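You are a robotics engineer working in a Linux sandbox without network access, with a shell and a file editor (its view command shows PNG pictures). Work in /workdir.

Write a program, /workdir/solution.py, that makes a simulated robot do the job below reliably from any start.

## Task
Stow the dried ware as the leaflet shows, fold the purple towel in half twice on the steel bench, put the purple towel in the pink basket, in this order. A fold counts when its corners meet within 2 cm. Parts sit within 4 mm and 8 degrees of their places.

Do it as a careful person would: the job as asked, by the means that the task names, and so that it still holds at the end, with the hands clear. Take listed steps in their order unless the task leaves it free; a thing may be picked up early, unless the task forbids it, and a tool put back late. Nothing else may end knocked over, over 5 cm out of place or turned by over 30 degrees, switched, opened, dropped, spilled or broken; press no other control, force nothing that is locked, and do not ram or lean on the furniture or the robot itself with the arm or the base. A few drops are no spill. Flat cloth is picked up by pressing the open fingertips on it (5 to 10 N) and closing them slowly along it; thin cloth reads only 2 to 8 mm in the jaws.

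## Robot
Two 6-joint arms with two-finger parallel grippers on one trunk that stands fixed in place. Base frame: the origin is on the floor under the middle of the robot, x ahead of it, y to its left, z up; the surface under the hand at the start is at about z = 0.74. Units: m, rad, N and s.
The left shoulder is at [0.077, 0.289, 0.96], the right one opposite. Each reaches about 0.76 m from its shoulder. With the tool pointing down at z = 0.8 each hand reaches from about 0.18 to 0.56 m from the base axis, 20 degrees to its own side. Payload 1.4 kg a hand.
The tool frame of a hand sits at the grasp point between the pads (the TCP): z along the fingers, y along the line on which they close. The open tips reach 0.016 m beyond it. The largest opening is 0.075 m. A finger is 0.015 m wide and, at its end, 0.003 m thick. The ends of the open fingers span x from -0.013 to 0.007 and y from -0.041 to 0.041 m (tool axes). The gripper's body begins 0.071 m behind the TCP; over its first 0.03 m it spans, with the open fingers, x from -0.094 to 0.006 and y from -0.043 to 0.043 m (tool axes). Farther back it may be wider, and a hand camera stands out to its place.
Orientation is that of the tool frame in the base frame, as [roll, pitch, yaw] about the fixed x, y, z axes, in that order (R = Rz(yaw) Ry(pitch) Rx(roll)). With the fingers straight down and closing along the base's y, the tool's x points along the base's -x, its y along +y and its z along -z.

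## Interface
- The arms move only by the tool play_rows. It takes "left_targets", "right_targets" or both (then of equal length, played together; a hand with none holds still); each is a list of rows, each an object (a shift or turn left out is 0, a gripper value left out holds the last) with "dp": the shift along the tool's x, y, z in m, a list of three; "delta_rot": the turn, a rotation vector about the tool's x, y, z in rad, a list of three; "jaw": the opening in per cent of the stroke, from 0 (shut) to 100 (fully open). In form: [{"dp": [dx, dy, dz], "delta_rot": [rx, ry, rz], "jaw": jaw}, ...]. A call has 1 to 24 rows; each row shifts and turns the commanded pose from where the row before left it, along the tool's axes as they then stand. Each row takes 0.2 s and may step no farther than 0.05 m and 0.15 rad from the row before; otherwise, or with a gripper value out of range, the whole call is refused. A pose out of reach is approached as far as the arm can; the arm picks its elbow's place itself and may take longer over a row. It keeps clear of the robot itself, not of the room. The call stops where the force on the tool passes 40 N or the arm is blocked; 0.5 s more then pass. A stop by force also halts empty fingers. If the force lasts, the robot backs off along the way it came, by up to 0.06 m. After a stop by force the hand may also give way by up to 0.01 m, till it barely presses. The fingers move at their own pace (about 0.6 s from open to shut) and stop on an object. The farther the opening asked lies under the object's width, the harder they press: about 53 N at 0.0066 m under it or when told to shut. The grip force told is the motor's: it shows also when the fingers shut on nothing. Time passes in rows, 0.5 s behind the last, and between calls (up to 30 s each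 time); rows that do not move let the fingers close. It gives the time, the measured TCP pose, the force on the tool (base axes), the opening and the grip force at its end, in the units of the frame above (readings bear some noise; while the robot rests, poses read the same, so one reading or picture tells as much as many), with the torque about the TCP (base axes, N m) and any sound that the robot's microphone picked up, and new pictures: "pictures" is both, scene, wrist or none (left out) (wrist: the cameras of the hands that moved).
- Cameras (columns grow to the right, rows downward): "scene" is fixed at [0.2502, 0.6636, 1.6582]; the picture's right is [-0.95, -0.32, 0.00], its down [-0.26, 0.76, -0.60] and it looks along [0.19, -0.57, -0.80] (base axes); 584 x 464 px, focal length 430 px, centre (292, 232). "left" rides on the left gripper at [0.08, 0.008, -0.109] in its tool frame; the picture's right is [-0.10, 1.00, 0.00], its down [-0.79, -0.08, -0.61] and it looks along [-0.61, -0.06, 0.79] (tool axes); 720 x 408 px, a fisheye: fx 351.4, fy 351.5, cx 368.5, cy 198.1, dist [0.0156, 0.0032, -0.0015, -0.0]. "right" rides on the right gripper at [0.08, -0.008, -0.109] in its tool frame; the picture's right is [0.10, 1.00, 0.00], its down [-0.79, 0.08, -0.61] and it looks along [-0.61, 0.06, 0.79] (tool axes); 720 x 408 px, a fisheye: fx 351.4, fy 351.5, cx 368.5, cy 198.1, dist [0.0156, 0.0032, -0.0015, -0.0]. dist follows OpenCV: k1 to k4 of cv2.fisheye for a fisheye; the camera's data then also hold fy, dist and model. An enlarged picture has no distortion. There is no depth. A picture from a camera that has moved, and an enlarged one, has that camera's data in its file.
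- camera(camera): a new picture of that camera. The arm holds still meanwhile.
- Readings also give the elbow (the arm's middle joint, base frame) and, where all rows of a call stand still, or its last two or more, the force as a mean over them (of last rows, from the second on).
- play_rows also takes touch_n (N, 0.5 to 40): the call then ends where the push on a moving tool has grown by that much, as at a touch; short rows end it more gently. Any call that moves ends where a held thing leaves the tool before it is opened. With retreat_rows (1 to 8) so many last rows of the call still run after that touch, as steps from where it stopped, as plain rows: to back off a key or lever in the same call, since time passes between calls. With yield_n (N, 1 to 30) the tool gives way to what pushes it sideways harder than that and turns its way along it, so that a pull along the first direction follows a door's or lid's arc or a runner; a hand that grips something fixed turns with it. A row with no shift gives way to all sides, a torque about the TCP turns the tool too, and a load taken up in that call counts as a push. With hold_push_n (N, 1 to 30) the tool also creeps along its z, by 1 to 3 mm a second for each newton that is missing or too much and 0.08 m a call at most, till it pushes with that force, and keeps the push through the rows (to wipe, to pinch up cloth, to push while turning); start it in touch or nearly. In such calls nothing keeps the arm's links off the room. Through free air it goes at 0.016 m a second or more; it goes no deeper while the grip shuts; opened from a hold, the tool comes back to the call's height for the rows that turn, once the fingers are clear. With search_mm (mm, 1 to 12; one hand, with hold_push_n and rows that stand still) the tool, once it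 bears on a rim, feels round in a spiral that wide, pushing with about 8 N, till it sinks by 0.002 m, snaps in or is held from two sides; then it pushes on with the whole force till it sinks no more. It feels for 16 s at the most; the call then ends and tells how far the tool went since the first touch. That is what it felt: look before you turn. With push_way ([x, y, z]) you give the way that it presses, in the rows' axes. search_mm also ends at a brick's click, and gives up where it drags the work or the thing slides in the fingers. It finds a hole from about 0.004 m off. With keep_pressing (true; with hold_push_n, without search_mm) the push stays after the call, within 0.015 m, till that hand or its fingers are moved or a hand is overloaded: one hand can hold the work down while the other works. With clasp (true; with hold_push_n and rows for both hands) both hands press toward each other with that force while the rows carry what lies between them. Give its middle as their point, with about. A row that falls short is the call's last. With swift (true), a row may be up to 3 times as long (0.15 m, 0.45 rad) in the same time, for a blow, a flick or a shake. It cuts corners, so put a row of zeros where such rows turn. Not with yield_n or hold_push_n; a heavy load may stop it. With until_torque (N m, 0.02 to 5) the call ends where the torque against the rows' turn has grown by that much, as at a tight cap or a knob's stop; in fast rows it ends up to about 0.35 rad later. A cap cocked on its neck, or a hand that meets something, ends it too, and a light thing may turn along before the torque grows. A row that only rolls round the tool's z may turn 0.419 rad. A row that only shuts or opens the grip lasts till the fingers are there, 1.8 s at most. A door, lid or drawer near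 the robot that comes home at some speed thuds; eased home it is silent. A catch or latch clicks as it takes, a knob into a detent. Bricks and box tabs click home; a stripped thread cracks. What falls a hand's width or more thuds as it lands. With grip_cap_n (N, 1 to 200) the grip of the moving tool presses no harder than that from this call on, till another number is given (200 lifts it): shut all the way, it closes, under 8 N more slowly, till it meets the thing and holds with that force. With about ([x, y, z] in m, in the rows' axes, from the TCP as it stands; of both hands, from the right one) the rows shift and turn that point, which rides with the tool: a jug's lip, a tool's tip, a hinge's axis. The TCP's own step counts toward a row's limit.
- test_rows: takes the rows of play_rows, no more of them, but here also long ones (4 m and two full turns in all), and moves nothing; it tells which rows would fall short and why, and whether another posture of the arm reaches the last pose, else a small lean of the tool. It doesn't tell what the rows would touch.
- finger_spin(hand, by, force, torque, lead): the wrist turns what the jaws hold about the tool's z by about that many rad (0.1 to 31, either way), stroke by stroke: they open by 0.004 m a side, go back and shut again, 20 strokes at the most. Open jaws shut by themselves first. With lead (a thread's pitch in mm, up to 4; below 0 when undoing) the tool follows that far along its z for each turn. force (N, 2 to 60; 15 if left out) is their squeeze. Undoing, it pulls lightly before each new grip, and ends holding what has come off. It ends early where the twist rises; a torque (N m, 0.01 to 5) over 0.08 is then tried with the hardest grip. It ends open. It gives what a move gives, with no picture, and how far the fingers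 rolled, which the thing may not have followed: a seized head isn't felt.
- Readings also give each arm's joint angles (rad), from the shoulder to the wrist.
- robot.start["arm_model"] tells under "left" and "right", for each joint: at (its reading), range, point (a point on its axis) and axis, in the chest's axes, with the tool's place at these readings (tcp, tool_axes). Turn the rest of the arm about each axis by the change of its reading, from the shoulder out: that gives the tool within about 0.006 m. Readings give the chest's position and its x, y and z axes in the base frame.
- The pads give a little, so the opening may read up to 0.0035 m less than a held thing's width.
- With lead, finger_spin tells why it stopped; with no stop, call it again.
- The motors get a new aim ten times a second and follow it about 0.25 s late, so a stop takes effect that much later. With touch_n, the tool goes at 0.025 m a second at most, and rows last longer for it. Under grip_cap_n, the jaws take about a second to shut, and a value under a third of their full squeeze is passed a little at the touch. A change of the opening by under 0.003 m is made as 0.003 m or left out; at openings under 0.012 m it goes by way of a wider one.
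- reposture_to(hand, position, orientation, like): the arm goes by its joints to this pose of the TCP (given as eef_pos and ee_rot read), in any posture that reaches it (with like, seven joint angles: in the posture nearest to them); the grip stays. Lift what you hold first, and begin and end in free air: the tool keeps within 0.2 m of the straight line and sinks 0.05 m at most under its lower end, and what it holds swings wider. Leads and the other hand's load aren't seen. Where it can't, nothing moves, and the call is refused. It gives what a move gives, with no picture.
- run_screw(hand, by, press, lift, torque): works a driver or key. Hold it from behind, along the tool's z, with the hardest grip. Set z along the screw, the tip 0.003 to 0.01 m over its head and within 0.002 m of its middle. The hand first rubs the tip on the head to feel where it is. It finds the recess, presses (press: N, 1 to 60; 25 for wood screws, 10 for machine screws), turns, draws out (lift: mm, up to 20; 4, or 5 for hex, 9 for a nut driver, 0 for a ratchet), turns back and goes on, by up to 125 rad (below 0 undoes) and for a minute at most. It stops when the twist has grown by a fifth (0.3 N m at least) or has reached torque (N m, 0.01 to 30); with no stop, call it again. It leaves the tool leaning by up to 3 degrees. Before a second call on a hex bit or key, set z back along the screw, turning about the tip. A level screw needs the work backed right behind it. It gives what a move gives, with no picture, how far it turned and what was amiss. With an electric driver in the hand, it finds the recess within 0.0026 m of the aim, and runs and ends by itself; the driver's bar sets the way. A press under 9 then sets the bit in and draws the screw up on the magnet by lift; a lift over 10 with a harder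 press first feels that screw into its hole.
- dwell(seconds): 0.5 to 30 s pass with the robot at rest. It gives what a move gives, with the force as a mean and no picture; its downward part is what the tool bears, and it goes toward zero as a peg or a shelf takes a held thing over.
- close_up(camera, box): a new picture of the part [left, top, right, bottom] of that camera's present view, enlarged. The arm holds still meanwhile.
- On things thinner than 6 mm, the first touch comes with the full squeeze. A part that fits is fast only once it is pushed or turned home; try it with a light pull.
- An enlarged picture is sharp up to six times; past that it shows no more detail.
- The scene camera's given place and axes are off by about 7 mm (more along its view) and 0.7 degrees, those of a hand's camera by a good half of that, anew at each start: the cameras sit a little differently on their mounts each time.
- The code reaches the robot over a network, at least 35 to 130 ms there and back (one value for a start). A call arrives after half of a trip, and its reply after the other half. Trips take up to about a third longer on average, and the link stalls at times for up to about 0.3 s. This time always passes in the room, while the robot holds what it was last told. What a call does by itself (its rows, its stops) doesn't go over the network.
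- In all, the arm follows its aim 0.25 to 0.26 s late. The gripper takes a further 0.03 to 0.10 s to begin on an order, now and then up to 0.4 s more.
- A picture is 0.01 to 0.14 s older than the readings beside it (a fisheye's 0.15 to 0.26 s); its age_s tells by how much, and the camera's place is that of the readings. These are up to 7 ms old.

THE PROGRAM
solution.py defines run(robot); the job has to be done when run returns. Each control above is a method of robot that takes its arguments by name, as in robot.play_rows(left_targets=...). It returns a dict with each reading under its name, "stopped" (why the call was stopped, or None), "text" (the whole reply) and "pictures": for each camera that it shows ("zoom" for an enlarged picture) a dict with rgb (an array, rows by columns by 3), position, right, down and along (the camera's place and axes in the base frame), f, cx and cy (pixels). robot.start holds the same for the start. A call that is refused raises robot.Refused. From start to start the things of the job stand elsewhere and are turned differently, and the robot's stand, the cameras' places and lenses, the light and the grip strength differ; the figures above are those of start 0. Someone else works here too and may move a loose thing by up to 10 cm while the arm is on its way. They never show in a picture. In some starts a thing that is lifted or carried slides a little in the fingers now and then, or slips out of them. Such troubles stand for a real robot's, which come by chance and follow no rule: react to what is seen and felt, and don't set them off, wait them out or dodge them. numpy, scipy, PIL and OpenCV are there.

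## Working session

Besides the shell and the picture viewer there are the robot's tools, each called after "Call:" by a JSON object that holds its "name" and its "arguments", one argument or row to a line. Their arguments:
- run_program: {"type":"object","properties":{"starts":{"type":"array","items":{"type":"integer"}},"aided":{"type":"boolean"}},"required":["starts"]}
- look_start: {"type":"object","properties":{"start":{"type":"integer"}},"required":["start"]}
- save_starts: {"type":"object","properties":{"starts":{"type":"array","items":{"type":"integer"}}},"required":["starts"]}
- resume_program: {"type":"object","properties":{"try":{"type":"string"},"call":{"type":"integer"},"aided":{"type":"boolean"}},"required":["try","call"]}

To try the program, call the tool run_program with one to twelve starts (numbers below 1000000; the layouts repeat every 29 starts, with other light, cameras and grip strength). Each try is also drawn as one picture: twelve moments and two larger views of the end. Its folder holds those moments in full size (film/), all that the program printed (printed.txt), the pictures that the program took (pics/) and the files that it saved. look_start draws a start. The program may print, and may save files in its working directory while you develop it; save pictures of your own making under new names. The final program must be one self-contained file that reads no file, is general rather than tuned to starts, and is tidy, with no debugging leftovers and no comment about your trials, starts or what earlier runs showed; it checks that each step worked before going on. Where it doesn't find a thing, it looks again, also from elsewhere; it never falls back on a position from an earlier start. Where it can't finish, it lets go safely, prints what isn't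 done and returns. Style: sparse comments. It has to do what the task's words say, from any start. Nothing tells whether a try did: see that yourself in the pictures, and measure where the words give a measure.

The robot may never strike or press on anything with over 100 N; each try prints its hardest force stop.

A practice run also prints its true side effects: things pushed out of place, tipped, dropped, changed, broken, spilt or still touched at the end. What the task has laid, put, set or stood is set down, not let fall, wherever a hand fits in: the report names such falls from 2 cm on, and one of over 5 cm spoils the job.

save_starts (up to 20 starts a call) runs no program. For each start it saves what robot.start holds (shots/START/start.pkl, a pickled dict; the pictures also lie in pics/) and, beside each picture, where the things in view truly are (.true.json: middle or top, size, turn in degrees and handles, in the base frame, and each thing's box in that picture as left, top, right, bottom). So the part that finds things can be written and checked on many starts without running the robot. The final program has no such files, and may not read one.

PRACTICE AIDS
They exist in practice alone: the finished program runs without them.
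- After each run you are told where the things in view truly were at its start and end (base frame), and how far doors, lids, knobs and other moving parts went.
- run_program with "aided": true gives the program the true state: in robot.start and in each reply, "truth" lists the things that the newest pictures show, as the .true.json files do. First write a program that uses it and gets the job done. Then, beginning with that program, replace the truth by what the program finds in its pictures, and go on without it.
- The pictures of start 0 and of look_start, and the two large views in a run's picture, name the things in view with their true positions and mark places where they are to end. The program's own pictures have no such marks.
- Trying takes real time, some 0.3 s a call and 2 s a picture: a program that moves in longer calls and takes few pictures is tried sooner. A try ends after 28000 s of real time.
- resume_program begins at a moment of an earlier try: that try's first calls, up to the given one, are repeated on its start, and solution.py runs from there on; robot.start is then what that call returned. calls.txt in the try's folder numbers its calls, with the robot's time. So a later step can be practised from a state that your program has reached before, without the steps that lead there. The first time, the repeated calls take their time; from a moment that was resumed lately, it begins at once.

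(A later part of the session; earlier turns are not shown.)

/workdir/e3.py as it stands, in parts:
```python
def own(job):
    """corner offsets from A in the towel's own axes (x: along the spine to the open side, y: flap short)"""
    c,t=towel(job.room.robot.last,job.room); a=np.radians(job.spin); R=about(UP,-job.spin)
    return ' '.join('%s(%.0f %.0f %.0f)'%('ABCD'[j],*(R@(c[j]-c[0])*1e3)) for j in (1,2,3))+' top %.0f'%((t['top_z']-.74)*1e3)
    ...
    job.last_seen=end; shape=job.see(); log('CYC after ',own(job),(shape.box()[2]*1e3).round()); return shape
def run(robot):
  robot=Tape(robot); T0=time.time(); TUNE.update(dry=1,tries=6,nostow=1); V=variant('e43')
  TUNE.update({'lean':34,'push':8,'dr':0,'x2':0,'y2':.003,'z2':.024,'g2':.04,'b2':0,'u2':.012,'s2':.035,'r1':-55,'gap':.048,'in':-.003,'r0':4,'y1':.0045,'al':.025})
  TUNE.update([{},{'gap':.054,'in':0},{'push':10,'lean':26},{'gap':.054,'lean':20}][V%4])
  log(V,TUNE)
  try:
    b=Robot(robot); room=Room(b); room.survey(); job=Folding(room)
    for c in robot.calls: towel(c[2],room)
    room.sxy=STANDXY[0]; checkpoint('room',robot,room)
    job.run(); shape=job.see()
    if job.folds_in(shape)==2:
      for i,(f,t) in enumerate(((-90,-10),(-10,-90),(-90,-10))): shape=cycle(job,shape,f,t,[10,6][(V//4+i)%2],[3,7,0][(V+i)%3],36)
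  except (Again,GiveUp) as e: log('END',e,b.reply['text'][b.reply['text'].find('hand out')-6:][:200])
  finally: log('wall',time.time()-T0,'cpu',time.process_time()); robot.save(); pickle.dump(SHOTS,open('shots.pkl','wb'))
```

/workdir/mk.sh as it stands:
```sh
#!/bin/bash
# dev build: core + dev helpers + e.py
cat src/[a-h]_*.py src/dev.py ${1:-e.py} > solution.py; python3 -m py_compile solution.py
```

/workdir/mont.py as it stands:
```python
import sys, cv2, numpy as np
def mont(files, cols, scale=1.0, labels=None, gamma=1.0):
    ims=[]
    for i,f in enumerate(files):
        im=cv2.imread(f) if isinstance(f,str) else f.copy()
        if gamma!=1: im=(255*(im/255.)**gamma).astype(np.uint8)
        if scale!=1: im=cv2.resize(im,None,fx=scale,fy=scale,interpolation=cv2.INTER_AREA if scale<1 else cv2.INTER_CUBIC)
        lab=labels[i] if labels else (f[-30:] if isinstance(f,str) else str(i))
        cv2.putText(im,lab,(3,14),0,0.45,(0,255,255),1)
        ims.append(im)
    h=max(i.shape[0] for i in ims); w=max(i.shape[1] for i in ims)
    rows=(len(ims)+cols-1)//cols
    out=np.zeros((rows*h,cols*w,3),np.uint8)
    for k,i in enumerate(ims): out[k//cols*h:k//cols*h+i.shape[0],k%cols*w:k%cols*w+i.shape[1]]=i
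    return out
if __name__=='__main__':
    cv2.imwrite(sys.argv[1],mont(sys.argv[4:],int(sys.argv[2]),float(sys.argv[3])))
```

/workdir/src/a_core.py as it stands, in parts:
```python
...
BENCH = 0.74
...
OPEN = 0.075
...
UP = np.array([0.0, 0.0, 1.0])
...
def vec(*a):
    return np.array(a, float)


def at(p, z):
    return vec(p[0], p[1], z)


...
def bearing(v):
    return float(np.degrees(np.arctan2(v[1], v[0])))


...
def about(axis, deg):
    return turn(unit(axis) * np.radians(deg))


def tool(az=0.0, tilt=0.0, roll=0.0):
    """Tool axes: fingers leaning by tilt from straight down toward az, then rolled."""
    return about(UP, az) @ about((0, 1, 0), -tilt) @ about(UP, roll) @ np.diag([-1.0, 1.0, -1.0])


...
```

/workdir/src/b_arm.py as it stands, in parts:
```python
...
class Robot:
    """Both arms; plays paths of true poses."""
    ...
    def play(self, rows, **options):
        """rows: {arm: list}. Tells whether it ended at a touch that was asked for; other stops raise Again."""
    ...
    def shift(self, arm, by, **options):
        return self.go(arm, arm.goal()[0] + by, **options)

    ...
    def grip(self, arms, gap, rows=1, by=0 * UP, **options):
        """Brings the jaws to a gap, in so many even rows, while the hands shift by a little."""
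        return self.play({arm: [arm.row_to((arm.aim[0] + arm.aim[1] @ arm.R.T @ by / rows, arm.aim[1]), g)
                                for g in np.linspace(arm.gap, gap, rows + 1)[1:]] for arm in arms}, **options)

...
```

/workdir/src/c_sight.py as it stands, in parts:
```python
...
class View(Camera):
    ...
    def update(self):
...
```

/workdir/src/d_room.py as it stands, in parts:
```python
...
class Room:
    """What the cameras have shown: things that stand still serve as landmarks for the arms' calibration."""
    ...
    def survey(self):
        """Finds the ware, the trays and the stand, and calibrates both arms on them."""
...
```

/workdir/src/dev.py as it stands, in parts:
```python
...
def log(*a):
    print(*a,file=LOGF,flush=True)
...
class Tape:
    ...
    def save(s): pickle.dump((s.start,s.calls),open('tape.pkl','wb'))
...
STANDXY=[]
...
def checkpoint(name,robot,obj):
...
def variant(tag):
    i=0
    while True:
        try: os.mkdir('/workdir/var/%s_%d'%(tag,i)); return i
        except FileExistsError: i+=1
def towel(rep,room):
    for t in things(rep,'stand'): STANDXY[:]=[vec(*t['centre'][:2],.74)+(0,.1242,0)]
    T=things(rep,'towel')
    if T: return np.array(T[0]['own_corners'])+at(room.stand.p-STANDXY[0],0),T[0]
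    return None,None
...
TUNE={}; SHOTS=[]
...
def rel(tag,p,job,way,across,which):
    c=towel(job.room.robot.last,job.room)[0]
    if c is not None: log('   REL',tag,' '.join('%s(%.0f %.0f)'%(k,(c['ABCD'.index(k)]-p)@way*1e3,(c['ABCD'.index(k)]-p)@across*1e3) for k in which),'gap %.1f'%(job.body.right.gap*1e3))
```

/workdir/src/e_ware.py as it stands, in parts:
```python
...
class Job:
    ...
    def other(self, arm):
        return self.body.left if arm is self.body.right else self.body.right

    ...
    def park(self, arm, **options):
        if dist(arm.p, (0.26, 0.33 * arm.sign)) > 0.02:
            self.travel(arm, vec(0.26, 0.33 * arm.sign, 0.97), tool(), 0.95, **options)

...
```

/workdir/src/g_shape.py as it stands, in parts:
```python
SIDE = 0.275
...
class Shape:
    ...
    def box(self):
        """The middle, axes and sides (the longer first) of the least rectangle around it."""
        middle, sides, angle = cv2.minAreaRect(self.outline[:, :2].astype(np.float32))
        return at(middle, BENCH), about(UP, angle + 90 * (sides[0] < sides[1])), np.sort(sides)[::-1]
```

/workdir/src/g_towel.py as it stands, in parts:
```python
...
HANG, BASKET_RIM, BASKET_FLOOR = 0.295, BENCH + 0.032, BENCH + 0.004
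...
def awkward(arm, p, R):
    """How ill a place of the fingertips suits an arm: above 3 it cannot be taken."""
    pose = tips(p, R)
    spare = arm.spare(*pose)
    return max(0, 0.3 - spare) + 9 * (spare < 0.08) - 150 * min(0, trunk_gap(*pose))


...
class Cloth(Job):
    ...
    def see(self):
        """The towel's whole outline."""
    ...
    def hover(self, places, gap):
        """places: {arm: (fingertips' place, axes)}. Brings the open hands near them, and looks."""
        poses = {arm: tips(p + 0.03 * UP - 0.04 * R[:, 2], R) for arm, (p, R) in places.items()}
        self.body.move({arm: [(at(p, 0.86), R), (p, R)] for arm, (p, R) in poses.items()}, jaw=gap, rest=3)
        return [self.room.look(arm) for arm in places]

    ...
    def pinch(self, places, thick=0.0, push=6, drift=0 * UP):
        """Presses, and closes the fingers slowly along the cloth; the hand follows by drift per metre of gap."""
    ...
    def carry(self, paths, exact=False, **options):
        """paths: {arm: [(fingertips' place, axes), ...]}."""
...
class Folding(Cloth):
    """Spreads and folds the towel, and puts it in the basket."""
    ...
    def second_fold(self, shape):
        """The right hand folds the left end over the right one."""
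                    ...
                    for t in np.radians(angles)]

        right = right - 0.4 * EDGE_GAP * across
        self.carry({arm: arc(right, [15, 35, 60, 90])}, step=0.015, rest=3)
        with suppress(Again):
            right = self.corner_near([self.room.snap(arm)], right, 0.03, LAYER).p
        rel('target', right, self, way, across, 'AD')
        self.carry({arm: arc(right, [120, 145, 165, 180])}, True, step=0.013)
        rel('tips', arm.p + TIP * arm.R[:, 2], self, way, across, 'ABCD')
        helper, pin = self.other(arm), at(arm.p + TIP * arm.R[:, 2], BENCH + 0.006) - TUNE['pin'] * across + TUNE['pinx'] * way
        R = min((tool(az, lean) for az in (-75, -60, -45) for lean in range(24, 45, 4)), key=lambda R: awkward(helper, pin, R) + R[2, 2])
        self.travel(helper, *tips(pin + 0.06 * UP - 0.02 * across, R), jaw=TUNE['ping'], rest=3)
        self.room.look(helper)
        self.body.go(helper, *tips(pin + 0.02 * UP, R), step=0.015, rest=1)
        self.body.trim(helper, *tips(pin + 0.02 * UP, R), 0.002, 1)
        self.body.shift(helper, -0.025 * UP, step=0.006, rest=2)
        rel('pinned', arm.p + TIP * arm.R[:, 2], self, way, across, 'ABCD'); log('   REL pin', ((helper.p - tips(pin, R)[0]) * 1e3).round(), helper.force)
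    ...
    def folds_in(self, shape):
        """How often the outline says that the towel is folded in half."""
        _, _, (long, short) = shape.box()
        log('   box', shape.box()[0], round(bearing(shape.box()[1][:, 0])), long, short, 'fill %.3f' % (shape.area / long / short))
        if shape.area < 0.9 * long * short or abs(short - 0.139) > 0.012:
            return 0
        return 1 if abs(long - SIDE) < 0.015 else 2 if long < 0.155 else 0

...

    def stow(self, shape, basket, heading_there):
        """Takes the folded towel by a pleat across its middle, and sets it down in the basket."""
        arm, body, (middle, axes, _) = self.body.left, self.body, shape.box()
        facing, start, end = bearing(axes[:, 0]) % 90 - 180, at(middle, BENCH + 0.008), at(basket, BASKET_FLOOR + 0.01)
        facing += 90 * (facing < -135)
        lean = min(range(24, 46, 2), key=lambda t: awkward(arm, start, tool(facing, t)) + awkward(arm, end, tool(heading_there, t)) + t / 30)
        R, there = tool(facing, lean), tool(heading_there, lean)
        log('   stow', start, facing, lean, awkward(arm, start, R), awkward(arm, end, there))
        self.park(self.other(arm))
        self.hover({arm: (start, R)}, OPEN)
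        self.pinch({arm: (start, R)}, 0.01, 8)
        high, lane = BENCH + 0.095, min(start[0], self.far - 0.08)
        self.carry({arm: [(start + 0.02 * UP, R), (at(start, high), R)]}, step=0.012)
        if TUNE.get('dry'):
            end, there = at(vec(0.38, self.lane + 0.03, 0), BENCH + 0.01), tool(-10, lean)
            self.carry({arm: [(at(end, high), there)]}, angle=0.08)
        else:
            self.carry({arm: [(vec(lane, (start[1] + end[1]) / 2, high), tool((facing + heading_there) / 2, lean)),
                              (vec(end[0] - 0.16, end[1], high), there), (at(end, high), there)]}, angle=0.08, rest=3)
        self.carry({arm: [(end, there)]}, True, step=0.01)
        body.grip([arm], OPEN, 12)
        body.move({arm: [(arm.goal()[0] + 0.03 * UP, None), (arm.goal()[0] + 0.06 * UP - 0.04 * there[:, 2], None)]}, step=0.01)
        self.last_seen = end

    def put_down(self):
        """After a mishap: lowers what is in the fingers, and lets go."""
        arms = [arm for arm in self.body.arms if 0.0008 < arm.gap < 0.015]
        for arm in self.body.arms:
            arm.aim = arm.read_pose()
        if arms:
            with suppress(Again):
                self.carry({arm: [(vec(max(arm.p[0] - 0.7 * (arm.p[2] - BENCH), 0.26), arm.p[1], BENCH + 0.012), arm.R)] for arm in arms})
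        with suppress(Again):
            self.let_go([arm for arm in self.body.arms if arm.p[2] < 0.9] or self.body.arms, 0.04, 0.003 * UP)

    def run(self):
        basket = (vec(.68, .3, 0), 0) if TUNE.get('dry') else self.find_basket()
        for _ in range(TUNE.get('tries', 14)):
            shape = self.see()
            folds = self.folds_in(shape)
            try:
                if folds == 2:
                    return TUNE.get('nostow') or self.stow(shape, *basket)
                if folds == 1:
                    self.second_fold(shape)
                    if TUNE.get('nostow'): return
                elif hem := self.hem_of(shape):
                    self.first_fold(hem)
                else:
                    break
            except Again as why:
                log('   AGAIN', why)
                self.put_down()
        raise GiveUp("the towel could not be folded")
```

```bash
cd /workdir; ls runs | tail -5; du -sh runs; df -h /workdir | tail -1
```

```text
043_start6
043_start9
044_start6
045_start6
046_start6
3.0G	runs
/dev/vda        252G  5.1G   77G   7% /
```

```bash
cd /workdir && python3 - <<'E'
s=open('src/g_towel.py').read()
a=s.index("    def stow(self"); b=s.index("    def put_down(self")
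s=s[:a]+'''    def smooth_out(self, arm):
        """Opens the fingers with the tips pressed on the cloth, which flattens the pleat, and lifts them."""
        body, R = self.body, arm.R
        options = {"hold_push_n": 4, "push_way": (-R[2]).tolist()}
        body.play({arm: [{}] * 3}, **options)
        for _ in range(3):
            with suppress(Again):
                body.grip([arm], OPEN, max(2, int((OPEN - arm.gap) / 0.005)), **options)
                break
        body.shift(arm, 0.03 * UP, step=0.01)

    def stow(self, shape, basket, heading_there):
        """Takes the folded towel by a pleat across its middle, and sets it down in the basket."""
        arm, body, (middle, axes, _) = self.body.left, self.body, shape.box()
        facing, start, end = bearing(axes[:, 0]) % 90 - 180, at(middle, BENCH + 0.008), at(basket, BASKET_FLOOR + 0.01)
        facing += 90 * (facing < -135)
        lean = min(range(24, 46, 2), key=lambda t: awkward(arm, start, tool(facing, t)) + awkward(arm, end, tool(heading_there, t)) + t / 30)
        if TUNE.get('dry'): lean = 36
        R, there = tool(facing, lean), tool(heading_there, lean)
        log('   stow', start, facing, lean, awkward(arm, start, R), awkward(arm, end, there))
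        self.park(self.other(arm))
        self.hover({arm: (start, R)}, OPEN)
        for tries_left in (2, 1, 0):
            self.pinch({arm: (start, R)}, 0.01, 10)
            log('CYC pinch %.1f' % (1e3 * arm.gap), own(self, facing))
            if arm.gap > 0.0104 or not tries_left:
                break
            self.smooth_out(arm)
        high, lane = BENCH + 0.095, min(start[0], self.far - 0.08)
        self.carry({arm: [(start + 0.02 * UP, R), (at(start, high), R)]}, step=0.012)
        if TUNE.get('dry'):
            end, there = at(vec(0.38, self.lane + 0.03, 0), BENCH + 0.01), tool(-10, lean)
            self.carry({arm: [(at(end, high), there)]}, angle=0.08)
        else:
            self.carry({arm: [(vec(lane, (start[1] + end[1]) / 2, high), tool((facing + heading_there) / 2, lean)),
                              (vec(end[0] - 0.16, end[1], high), there), (at(end, high), there)]}, angle=0.08, rest=3)
        self.carry({arm: [(end, there)]}, True, step=0.01)
        g = arm.gap
        self.smooth_out(arm)
        log('CYC after %.1f' % (1e3 * g), own(self, bearing(there[:, 2])))
        body.shift(arm, 0.03 * UP - 0.04 * there[:, 2], step=0.015)
        self.last_seen = end

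'''+s[b:]
s=s.replace("""        rel('tips', arm.p""","""        log('   REL pleat %.0f' % (1e3 * (SIDE - (right - start) @ across)))
        rel('tips', arm.p""")
s=s.replace("""                    self.second_fold(shape)
                    if TUNE.get('nostow'): return
""","""                    self.second_fold(shape)
                    TUNE['done'] = 1
                elif TUNE.get('done'): return
""")
open('src/g_towel.py','w').write(s)
open('src/dev.py','a').write('''def own(job,facing):
    c,t=towel(job.room.robot.last,job.room); R=about(UP,-facing-90)
    return t and ' '.join('%s(%.0f %.0f %.0f)'%('ABCD'[j],*(R@(c[j]-c[0])*1e3)) for j in (1,2,3))+' top %.0f MAX %.0f'%((t['top_z']-.74)*1e3,np.linalg.norm(c[:,None]-c,axis=2).max()*1e3)
''')
open('e3.py','w').write('''def run(robot):
  robot=Tape(robot); T0=time.time(); TUNE.update(dry=1,tries=6); V=variant('e47')
  TUNE.update({'lean':34,'push':8,'dr':0,'x2':-.004,'y2':.01,'z2':.024,'g2':.04,'b2':0,'u2':.012,'s2':.035,'r1':-55,'gap':.048,'in':-.003,'r0':4,'y1':.0045,'al':.025,'pin':.04,'pinx':0,'ping':0})
  TUNE.update([{},{'pin':.032}][V%2])
  log(V,TUNE)
  try:
    b=Robot(robot); room=Room(b); room.survey(); job=Folding(room)
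    for c in robot.calls: towel(c[2],room)
    room.sxy=STANDXY[0]; checkpoint('room',robot,room)
    job.run(); job.folds_in(job.see())
  except (Again,GiveUp) as e: log('END',e,b.reply['text'][b.reply['text'].find('hand out')-6:][:200])
  finally: log('wall',time.time()-T0,'cpu',time.process_time()); robot.save(); pickle.dump(SHOTS,open('shots.pkl','wb'))
''')
E
./mk.sh e3.py; cat fin.py
```

```text
import sys,cv2,glob,numpy as np
from mont import mont
n=sys.argv[1] if len(sys.argv)>1 else sorted(glob.glob('runs/*'))[-1][5:8]
ims=[];L=[]
for d in sorted(glob.glob(f'runs/{n}_*'),key=lambda d:open(d+'/log.txt').read().split()[0].zfill(3)):
    for side in sys.argv[2:] or ['left']:
        f=sorted(glob.glob(f'{d}/pics/*_{side}.png'))[-1]; im=cv2.imread(f); b,g,r=im.astype(int).transpose(2,0,1); m=(b>1.25*g)&(r>1.05*g)&(b>r)&(b>50)
        ys,xs=np.nonzero(m); c=cv2.getRectSubPix(im,(190,190),(int(np.median(xs)),int(np.median(ys))) if len(xs) else (360,200)); ims.append((255*(c/255.)**.7).astype(np.uint8)[::-1,::-1]); L.append(open(d+'/log.txt').read().split()[0]+' '+d[9:])
cv2.imwrite('v/a.png',mont(ims,4,1.5,labels=L))
```

Call:
{"name": "run_program", "arguments": {
  "starts": [0,1,2,4,6,9,14,15],
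  "aided": true
}}

```text
start 0: the program ran to its end; ended at 244 s after 121 calls; force stops 0; side effects: none; picture: runs/047_start0/film.png
truly, at the start (base frame, m): ware stand middle [0.595, -0.131, 0.881], turned -90.0 degrees; large nesting basin middle [0.422, -0.582, 0.773], turned -90.0 degrees; small nesting basin middle [0.265, -0.445, 0.77], turned -90.0 degrees; blue-rimmed rice bowl middle [0.35, 0.26, 0.771], turned -90.0 degrees; blue-rimmed rice bowl middle [0.239, 0.361, 0.771], turned -90.0 degrees; blue-rimmed rice bowl middle [0.239, 0.159, 0.771], turned -90.0 degrees; blue-rimmed rice bowl middle [0.461, 0.361, 0.771], turned -90.0 degrees; blue-rimmed rice bowl middle [0.461, 0.159, 0.771], turned -90.0 degrees; blue-rimmed rice bowl middle [0.24, -0.618, 0.771], turned -90.0 degrees; short ladle middle [0.579, -0.52, 0.753], turned -90.0 degrees; short ladle middle [0.635, -0.56, 0.753], turned 90.0 degrees; short ladle middle [0.691, -0.52, 0.753], turned -90.0 degrees; purple towel middle [0.312, -0.138, 0.755], its own corners [[0.365, -0.178, 0.741], [0.337, -0.082, 0.741], [0.228, -0.046, 0.742], [0.27, -0.294, 0.745]], 45% lying open; steel bench top [0.57, -0.33, 0.74], turned -90.0 degrees; ware basket top [0.621, 0.234, 0.744], turned -90.0 degrees; blue draining tray middle [0.35, -0.52, 0.745], turned -90.0 degrees
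truly, at the end (base frame, m): ware stand middle [0.595, -0.131, 0.881], turned -90.0 degrees; large nesting basin middle [0.422, -0.582, 0.773], turned -90.0 degrees; small nesting basin middle [0.265, -0.445, 0.77], turned -90.0 degrees; blue-rimmed rice bowl middle [0.35, 0.26, 0.771], turned -90.0 degrees; blue-rimmed rice bowl middle [0.239, 0.361, 0.771], turned -90.0 degrees; blue-rimmed rice bowl middle [0.239, 0.159, 0.771], turned -90.0 degrees; blue-rimmed rice bowl middle [0.461, 0.361, 0.771], turned -90.0 degrees; blue-rimmed rice bowl middle [0.461, 0.159, 0.771], turned -90.0 degrees; blue-rimmed rice bowl middle [0.24, -0.618, 0.771], turned -90.0 degrees; short ladle middle [0.579, -0.52, 0.753], turned -90.0 degrees; short ladle middle [0.635, -0.56, 0.753], turned 90.0 degrees; short ladle middle [0.691, -0.52, 0.753], turned -90.0 degrees; purple towel middle [0.39, -0.029, 0.755], its own corners [[0.461, 0.014, 0.741], [0.435, 0.024, 0.749], [0.456, 0.012, 0.748], [0.457, 0.016, 0.744]], 21% lying open; steel bench top [0.57, -0.33, 0.74], turned -90.0 degrees; ware basket top [0.621, 0.234, 0.744], turned -90.0 degrees; blue draining tray middle [0.35, 0.26, 0.745], turned -90.0 degrees

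start 1: the program ran to its end; ended at 213 s after 101 calls; force stops 0; side effects: none; picture: runs/047_start1/film.png
truly, at the start (base frame, m): ware stand middle [0.645, -0.081, 0.881], turned -90.0 degrees; large nesting basin middle [0.472, -0.532, 0.773], turned -90.0 degrees; small nesting basin middle [0.315, -0.395, 0.77], turned -90.0 degrees; blue-rimmed rice bowl middle [0.4, 0.31, 0.771], turned -90.0 degrees; blue-rimmed rice bowl middle [0.289, 0.411, 0.771], turned -90.0 degrees; blue-rimmed rice bowl middle [0.289, 0.209, 0.771], turned -90.0 degrees; blue-rimmed rice bowl middle [0.511, 0.411, 0.771], turned -90.0 degrees; blue-rimmed rice bowl middle [0.511, 0.209, 0.771], turned -90.0 degrees; blue-rimmed rice bowl middle [0.29, -0.568, 0.771], turned -90.0 degrees; short ladle middle [0.629, -0.47, 0.753], turned -90.0 degrees; short ladle middle [0.685, -0.51, 0.753], turned 90.0 degrees; short ladle middle [0.741, -0.47, 0.753], turned -90.0 degrees; purple towel middle [0.362, -0.088, 0.755], its own corners [[0.415, -0.128, 0.741], [0.387, -0.032, 0.741], [0.278, 0.004, 0.742], [0.32, -0.244, 0.745]], 45% lying open; steel bench top [0.62, -0.28, 0.74], turned -90.0 degrees; ware basket top [0.685, 0.272, 0.744], turned -93.0 degrees; blue draining tray middle [0.4, -0.47, 0.745], turned -90.0 degrees
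truly, at the end (base frame, m): ware stand middle [0.645, -0.081, 0.881], turned -90.0 degrees; large nesting basin middle [0.472, -0.532, 0.773], turned -90.0 degrees; small nesting basin middle [0.315, -0.395, 0.77], turned -90.0 degrees; blue-rimmed rice bowl middle [0.4, 0.31, 0.771], turned -90.0 degrees; blue-rimmed rice bowl middle [0.289, 0.411, 0.771], turned -90.0 degrees; blue-rimmed rice bowl middle [0.289, 0.209, 0.771], turned -90.0 degrees; blue-rimmed rice bowl middle [0.511, 0.411, 0.771], turned -90.0 degrees; blue-rimmed rice bowl middle [0.511, 0.209, 0.771], turned -90.0 degrees; blue-rimmed rice bowl middle [0.29, -0.568, 0.771], turned -90.0 degrees; short ladle middle [0.629, -0.47, 0.753], turned -90.0 degrees; short ladle middle [0.685, -0.51, 0.753], turned 90.0 degrees; short ladle middle [0.741, -0.47, 0.753], turned -90.0 degrees; purple towel middle [0.392, -0.048, 0.75], its own corners [[0.469, 0.014, 0.742], [0.439, 0.019, 0.753], [0.462, 0.005, 0.749], [0.461, 0.004, 0.745]], 25% lying open; steel bench top [0.62, -0.28, 0.74], turned -90.0 degrees; ware basket top [0.685, 0.272, 0.744], turned -93.0 degrees; blue draining tray middle [0.4, 0.31, 0.745], turned -90.0 degrees

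start 2: the program ran to its end; ended at 200 s after 103 calls; force stops 0; side effects: none; picture: runs/047_start2/film.png
truly, at the start (base frame, m): ware stand middle [0.595, -0.08, 0.881], turned -90.0 degrees; large nesting basin middle [0.422, -0.532, 0.773], turned -90.0 degrees; small nesting basin middle [0.265, -0.395, 0.77], turned -90.0 degrees; blue-rimmed rice bowl middle [0.35, 0.31, 0.771], turned -90.0 degrees; blue-rimmed rice bowl middle [0.239, 0.411, 0.771], turned -90.0 degrees; blue-rimmed rice bowl middle [0.239, 0.209, 0.771], turned -90.0 degrees; blue-rimmed rice bowl middle [0.461, 0.411, 0.771], turned -90.0 degrees; blue-rimmed rice bowl middle [0.461, 0.209, 0.771], turned -90.0 degrees; blue-rimmed rice bowl middle [0.24, -0.568, 0.771], turned -90.0 degrees; short ladle middle [0.593, -0.46, 0.753], turned -91.0 degrees; short ladle middle [0.649, -0.502, 0.753], turned 89.0 degrees; short ladle middle [0.705, -0.462, 0.753], turned -91.0 degrees; purple towel middle [0.312, -0.087, 0.755], its own corners [[0.365, -0.127, 0.741], [0.337, -0.032, 0.741], [0.228, 0.004, 0.742], [0.27, -0.244, 0.745]], 45% lying open; steel bench top [0.57, -0.28, 0.74], turned -90.0 degrees; ware basket top [0.621, 0.284, 0.744], turned -90.0 degrees; blue draining tray middle [0.35, -0.47, 0.745], turned -90.0 degrees
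truly, at the end (base frame, m): ware stand middle [0.595, -0.08, 0.881], turned -90.0 degrees; large nesting basin middle [0.422, -0.532, 0.773], turned -90.0 degrees; small nesting basin middle [0.265, -0.395, 0.77], turned -90.0 degrees; blue-rimmed rice bowl middle [0.35, 0.31, 0.771], turned -90.0 degrees; blue-rimmed rice bowl middle [0.239, 0.411, 0.771], turned -90.0 degrees; blue-rimmed rice bowl middle [0.239, 0.209, 0.771], turned -90.0 degrees; blue-rimmed rice bowl middle [0.461, 0.411, 0.771], turned -90.0 degrees; blue-rimmed rice bowl middle [0.461, 0.209, 0.771], turned -90.0 degrees; blue-rimmed rice bowl middle [0.24, -0.568, 0.771], turned -90.0 degrees; short ladle middle [0.593, -0.46, 0.753], turned -91.0 degrees; short ladle middle [0.649, -0.502, 0.753], turned 89.0 degrees; short ladle middle [0.705, -0.462, 0.753], turned -91.0 degrees; purple towel middle [0.378, -0.052, 0.75], its own corners [[0.46, 0.005, 0.743], [0.437, -0.007, 0.75], [0.458, -0.015, 0.747], [0.458, 0.001, 0.749]], 27% lying open; steel bench top [0.57, -0.28, 0.74], turned -90.0 degrees; ware basket top [0.621, 0.284, 0.744], turned -90.0 degrees; blue draining tray middle [0.35, 0.31, 0.745], turned -90.0 degrees

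start 4: the program ran to its end; ended at 251 s after 113 calls; force stops 0; side effects: none; picture: runs/047_start4/film.png
truly, at the start (base frame, m): ware stand middle [0.595, -0.181, 0.881], turned -90.0 degrees; large nesting basin middle [0.422, -0.632, 0.773], turned -90.0 degrees; small nesting basin middle [0.265, -0.495, 0.77], turned -90.0 degrees; blue-rimmed rice bowl middle [0.35, 0.21, 0.771], turned -90.0 degrees; blue-rimmed rice bowl middle [0.239, 0.311, 0.771], turned -90.0 degrees; blue-rimmed rice bowl middle [0.239, 0.109, 0.771], turned -90.0 degrees; blue-rimmed rice bowl middle [0.461, 0.311, 0.771], turned -90.0 degrees; blue-rimmed rice bowl middle [0.461, 0.109, 0.771], turned -90.0 degrees; blue-rimmed rice bowl middle [0.24, -0.668, 0.771], turned -90.0 degrees; short ladle middle [0.579, -0.57, 0.753], turned -90.0 degrees; short ladle middle [0.635, -0.61, 0.753], turned 90.0 degrees; short ladle middle [0.691, -0.57, 0.753], turned -90.0 degrees; purple towel middle [0.312, -0.188, 0.755], its own corners [[0.365, -0.228, 0.741], [0.337, -0.132, 0.741], [0.228, -0.096, 0.742], [0.27, -0.344, 0.745]], 45% lying open; steel bench top [0.57, -0.38, 0.74], turned -90.0 degrees; ware basket top [0.642, 0.174, 0.744], turned -92.0 degrees; blue draining tray middle [0.35, -0.57, 0.745], turned -90.0 degrees
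truly, at the end (base frame, m): ware stand middle [0.595, -0.181, 0.881], turned -90.0 degrees; large nesting basin middle [0.422, -0.632, 0.773], turned -90.0 degrees; small nesting basin middle [0.265, -0.495, 0.77], turned -90.0 degrees; blue-rimmed rice bowl middle [0.35, 0.21, 0.771], turned -90.0 degrees; blue-rimmed rice bowl middle [0.239, 0.311, 0.771], turned -90.0 degrees; blue-rimmed rice bowl middle [0.239, 0.109, 0.771], turned -90.0 degrees; blue-rimmed rice bowl middle [0.461, 0.311, 0.771], turned -90.0 degrees; blue-rimmed rice bowl middle [0.461, 0.109, 0.771], turned -90.0 degrees; blue-rimmed rice bowl middle [0.24, -0.668, 0.771], turned -90.0 degrees; short ladle middle [0.579, -0.57, 0.753], turned -90.0 degrees; short ladle middle [0.635, -0.61, 0.753], turned 90.0 degrees; short ladle middle [0.691, -0.57, 0.753], turned -90.0 degrees; purple towel middle [0.395, -0.059, 0.753], its own corners [[0.465, -0.062, 0.741], [0.46, -0.026, 0.75], [0.466, -0.028, 0.747], [0.479, -0.012, 0.741]], 24% lying open; steel bench top [0.57, -0.38, 0.74], turned -90.0 degrees; ware basket top [0.642, 0.174, 0.744], turned -92.0 degrees; blue draining tray middle [0.35, 0.21, 0.745], turned -90.0 degrees

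start 6: the program ran to its end; ended at 164 s after 88 calls; force stops 0; side effects: none; picture: runs/047_start6/film.png
truly, at the start (base frame, m): ware stand middle [0.645, -0.031, 0.881], turned -90.0 degrees; large nesting basin middle [0.472, -0.482, 0.773], turned -90.0 degrees; small nesting basin middle [0.315, -0.345, 0.77], turned -90.0 degrees; blue-rimmed rice bowl middle [0.4, 0.36, 0.771], turned -90.0 degrees; blue-rimmed rice bowl middle [0.289, 0.461, 0.771], turned -90.0 degrees; blue-rimmed rice bowl middle [0.289, 0.259, 0.771], turned -90.0 degrees; blue-rimmed rice bowl middle [0.511, 0.461, 0.771], turned -90.0 degrees; blue-rimmed rice bowl middle [0.511, 0.259, 0.771], turned -90.0 degrees; blue-rimmed rice bowl middle [0.29, -0.518, 0.771], turned -90.0 degrees; short ladle middle [0.648, -0.424, 0.753], turned -87.0 degrees; short ladle middle [0.706, -0.461, 0.753], turned 93.0 degrees; short ladle middle [0.76, -0.417, 0.753], turned -87.0 degrees; purple towel middle [0.362, -0.038, 0.755], its own corners [[0.415, -0.078, 0.741], [0.387, 0.018, 0.741], [0.278, 0.054, 0.742], [0.32, -0.194, 0.745]], 45% lying open; steel bench top [0.62, -0.23, 0.74], turned -90.0 degrees; ware basket top [0.689, 0.322, 0.744], turned -91.0 degrees; blue draining tray middle [0.4, 0.36, 0.745], turned -90.0 degrees
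truly, at the end (base frame, m): ware stand middle [0.645, -0.031, 0.881], turned -90.0 degrees; large nesting basin middle [0.472, -0.482, 0.773], turned -90.0 degrees; small nesting basin middle [0.315, -0.345, 0.77], turned -90.0 degrees; blue-rimmed rice bowl middle [0.4, 0.36, 0.771], turned -90.0 degrees; blue-rimmed rice bowl middle [0.289, 0.461, 0.771], turned -90.0 degrees; blue-rimmed rice bowl middle [0.289, 0.259, 0.771], turned -90.0 degrees; blue-rimmed rice bowl middle [0.511, 0.461, 0.771], turned -90.0 degrees; blue-rimmed rice bowl middle [0.511, 0.259, 0.771], turned -90.0 degrees; blue-rimmed rice bowl middle [0.29, -0.518, 0.771], turned -90.0 degrees; short ladle middle [0.648, -0.424, 0.753], turned -87.0 degrees; short ladle middle [0.706, -0.461, 0.753], turned 93.0 degrees; short ladle middle [0.76, -0.417, 0.753], turned -87.0 degrees; purple towel middle [0.385, -0.056, 0.751], its own corners [[0.467, -0.01, 0.742], [0.436, -0.001, 0.756], [0.462, -0.003, 0.75], [0.467, -0.004, 0.746]], 24% lying open; steel bench top [0.62, -0.23, 0.74], turned -90.0 degrees; ware basket top [0.689, 0.322, 0.744], turned -91.0 degrees; blue draining tray middle [0.4, -0.42, 0.745], turned -90.0 degrees

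start 9: the program ran to its end; ended at 163 s after 86 calls; force stops 0; side effects: none; picture: runs/047_start9/film.png
truly, at the start (base frame, m): ware stand middle [0.645, -0.13, 0.881], turned -90.0 degrees; large nesting basin middle [0.472, -0.582, 0.773], turned -90.0 degrees; small nesting basin middle [0.315, -0.445, 0.77], turned -90.0 degrees; blue-rimmed rice bowl middle [0.4, 0.26, 0.771], turned -90.0 degrees; blue-rimmed rice bowl middle [0.289, 0.361, 0.771], turned -90.0 degrees; blue-rimmed rice bowl middle [0.289, 0.159, 0.771], turned -90.0 degrees; blue-rimmed rice bowl middle [0.511, 0.361, 0.771], turned -90.0 degrees; blue-rimmed rice bowl middle [0.511, 0.159, 0.771], turned -90.0 degrees; blue-rimmed rice bowl middle [0.29, -0.618, 0.771], turned -90.0 degrees; short ladle middle [0.629, -0.519, 0.753], turned -90.0 degrees; short ladle middle [0.685, -0.56, 0.753], turned 90.0 degrees; short ladle middle [0.741, -0.519, 0.753], turned -90.0 degrees; purple towel middle [0.362, -0.137, 0.755], its own corners [[0.415, -0.177, 0.741], [0.387, -0.081, 0.741], [0.278, -0.046, 0.742], [0.32, -0.294, 0.745]], 45% lying open; steel bench top [0.62, -0.33, 0.74], turned -90.0 degrees; ware basket top [0.671, 0.234, 0.744], turned -90.0 degrees; blue draining tray middle [0.4, 0.26, 0.745], turned -90.0 degrees
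truly, at the end (base frame, m): ware stand middle [0.645, -0.13, 0.881], turned -90.0 degrees; large nesting basin middle [0.472, -0.582, 0.773], turned -90.0 degrees; small nesting basin middle [0.315, -0.445, 0.77], turned -90.0 degrees; blue-rimmed rice bowl middle [0.4, 0.26, 0.771], turned -90.0 degrees; blue-rimmed rice bowl middle [0.289, 0.361, 0.771], turned -90.0 degrees; blue-rimmed rice bowl middle [0.289, 0.159, 0.771], turned -90.0 degrees; blue-rimmed rice bowl middle [0.511, 0.361, 0.771], turned -90.0 degrees; blue-rimmed rice bowl middle [0.511, 0.159, 0.771], turned -90.0 degrees; blue-rimmed rice bowl middle [0.29, -0.618, 0.771], turned -90.0 degrees; short ladle middle [0.629, -0.519, 0.753], turned -90.0 degrees; short ladle middle [0.685, -0.56, 0.753], turned 90.0 degrees; short ladle middle [0.741, -0.519, 0.753], turned -90.0 degrees; purple towel middle [0.386, -0.042, 0.753], its own corners [[0.446, 0.005, 0.741], [0.463, -0.006, 0.748], [0.468, -0.006, 0.744], [0.451, 0.008, 0.745]], 24% lying open; steel bench top [0.62, -0.33, 0.74], turned -90.0 degrees; ware basket top [0.671, 0.234, 0.744], turned -90.0 degrees; blue draining tray middle [0.4, 0.26, 0.745], turned -90.0 degrees

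start 14: the program ran to its end; ended at 186 s after 96 calls; force stops 0; side effects: none; picture: runs/047_start14/film.png
truly, at the start (base frame, m): ware stand middle [0.595, -0.181, 0.881], turned -90.0 degrees; large nesting basin middle [0.422, -0.632, 0.773], turned -90.0 degrees; small nesting basin middle [0.265, -0.495, 0.77], turned -90.0 degrees; blue-rimmed rice bowl middle [0.35, 0.21, 0.771], turned -90.0 degrees; blue-rimmed rice bowl middle [0.239, 0.311, 0.771], turned -90.0 degrees; blue-rimmed rice bowl middle [0.239, 0.109, 0.771], turned -90.0 degrees; blue-rimmed rice bowl middle [0.461, 0.311, 0.771], turned -90.0 degrees; blue-rimmed rice bowl middle [0.461, 0.109, 0.771], turned -90.0 degrees; blue-rimmed rice bowl middle [0.24, -0.668, 0.771], turned -90.0 degrees; short ladle middle [0.589, -0.576, 0.753], turned -88.0 degrees; short ladle middle [0.646, -0.615, 0.753], turned 92.0 degrees; short ladle middle [0.701, -0.573, 0.753], turned -88.0 degrees; purple towel middle [0.312, -0.188, 0.755], its own corners [[0.365, -0.228, 0.741], [0.337, -0.132, 0.741], [0.228, -0.096, 0.742], [0.27, -0.344, 0.745]], 45% lying open; steel bench top [0.57, -0.38, 0.74], turned -90.0 degrees; ware basket top [0.622, 0.177, 0.744], turned -90.0 degrees; blue draining tray middle [0.35, 0.21, 0.745], turned -90.0 degrees
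truly, at the end (base frame, m): ware stand middle [0.595, -0.181, 0.881], turned -90.0 degrees; large nesting basin middle [0.422, -0.632, 0.773], turned -90.0 degrees; small nesting basin middle [0.265, -0.495, 0.77], turned -90.0 degrees; blue-rimmed rice bowl middle [0.35, 0.21, 0.771], turned -90.0 degrees; blue-rimmed rice bowl middle [0.239, 0.311, 0.771], turned -90.0 degrees; blue-rimmed rice bowl middle [0.239, 0.109, 0.771], turned -90.0 degrees; blue-rimmed rice bowl middle [0.461, 0.311, 0.771], turned -90.0 degrees; blue-rimmed rice bowl middle [0.461, 0.109, 0.771], turned -90.0 degrees; blue-rimmed rice bowl middle [0.24, -0.668, 0.771], turned -90.0 degrees; short ladle middle [0.589, -0.576, 0.753], turned -88.0 degrees; short ladle middle [0.646, -0.615, 0.753], turned 92.0 degrees; short ladle middle [0.701, -0.573, 0.753], turned -88.0 degrees; purple towel middle [0.39, -0.044, 0.756], its own corners [[0.457, -0.038, 0.741], [0.45, -0.001, 0.747], [0.461, -0.007, 0.746], [0.459, -0.007, 0.741]], 19% lying open; steel bench top [0.57, -0.38, 0.74], turned -90.0 degrees; ware basket top [0.622, 0.177, 0.744], turned -90.0 degrees; blue draining tray middle [0.35, 0.21, 0.745], turned -90.0 degrees

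start 15: the program ran to its end; ended at 202 s after 107 calls; force stops 0; side effects: none; picture: runs/047_start15/film.png
truly, at the start (base frame, m): ware stand middle [0.595, -0.081, 0.881], turned -90.0 degrees; large nesting basin middle [0.422, -0.532, 0.773], turned -90.0 degrees; small nesting basin middle [0.265, -0.395, 0.77], turned -90.0 degrees; blue-rimmed rice bowl middle [0.35, 0.31, 0.771], turned -90.0 degrees; blue-rimmed rice bowl middle [0.239, 0.411, 0.771], turned -90.0 degrees; blue-rimmed rice bowl middle [0.239, 0.209, 0.771], turned -90.0 degrees; blue-rimmed rice bowl middle [0.461, 0.411, 0.771], turned -90.0 degrees; blue-rimmed rice bowl middle [0.461, 0.209, 0.771], turned -90.0 degrees; blue-rimmed rice bowl middle [0.24, -0.568, 0.771], turned -90.0 degrees; short ladle middle [0.579, -0.47, 0.753], turned -90.0 degrees; short ladle middle [0.635, -0.51, 0.753], turned 90.0 degrees; short ladle middle [0.691, -0.47, 0.753], turned -90.0 degrees; purple towel middle [0.312, -0.088, 0.755], its own corners [[0.365, -0.128, 0.741], [0.337, -0.032, 0.741], [0.228, 0.004, 0.742], [0.27, -0.244, 0.745]], 45% lying open; steel bench top [0.57, -0.28, 0.74], turned -90.0 degrees; ware basket top [0.625, 0.272, 0.744], turned -89.0 degrees; blue draining tray middle [0.35, -0.47, 0.745], turned -90.0 degrees
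truly, at the end (base frame, m): ware stand middle [0.595, -0.081, 0.881], turned -90.0 degrees; large nesting basin middle [0.422, -0.532, 0.773], turned -90.0 degrees; small nesting basin middle [0.265, -0.395, 0.77], turned -90.0 degrees; blue-rimmed rice bowl middle [0.35, 0.31, 0.771], turned -90.0 degrees; blue-rimmed rice bowl middle [0.239, 0.411, 0.771], turned -90.0 degrees; blue-rimmed rice bowl middle [0.239, 0.209, 0.771], turned -90.0 degrees; blue-rimmed rice bowl middle [0.461, 0.411, 0.771], turned -90.0 degrees; blue-rimmed rice bowl middle [0.461, 0.209, 0.771], turned -90.0 degrees; blue-rimmed rice bowl middle [0.24, -0.568, 0.771], turned -90.0 degrees; short ladle middle [0.579, -0.47, 0.753], turned -90.0 degrees; short ladle middle [0.635, -0.51, 0.753], turned 90.0 degrees; short ladle middle [0.691, -0.47, 0.753], turned -90.0 degrees; purple towel middle [0.382, -0.058, 0.752], its own corners [[0.443, -0.058, 0.741], [0.439, 0.005, 0.753], [0.461, -0.011, 0.745], [0.459, -0.008, 0.741]], 25% lying open; steel bench top [0.57, -0.28, 0.74], turned -90.0 degrees; ware basket top [0.625, 0.272, 0.744], turned -89.0 degrees; blue draining tray middle [0.35, 0.31, 0.745], turned -90.0 degrees
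```

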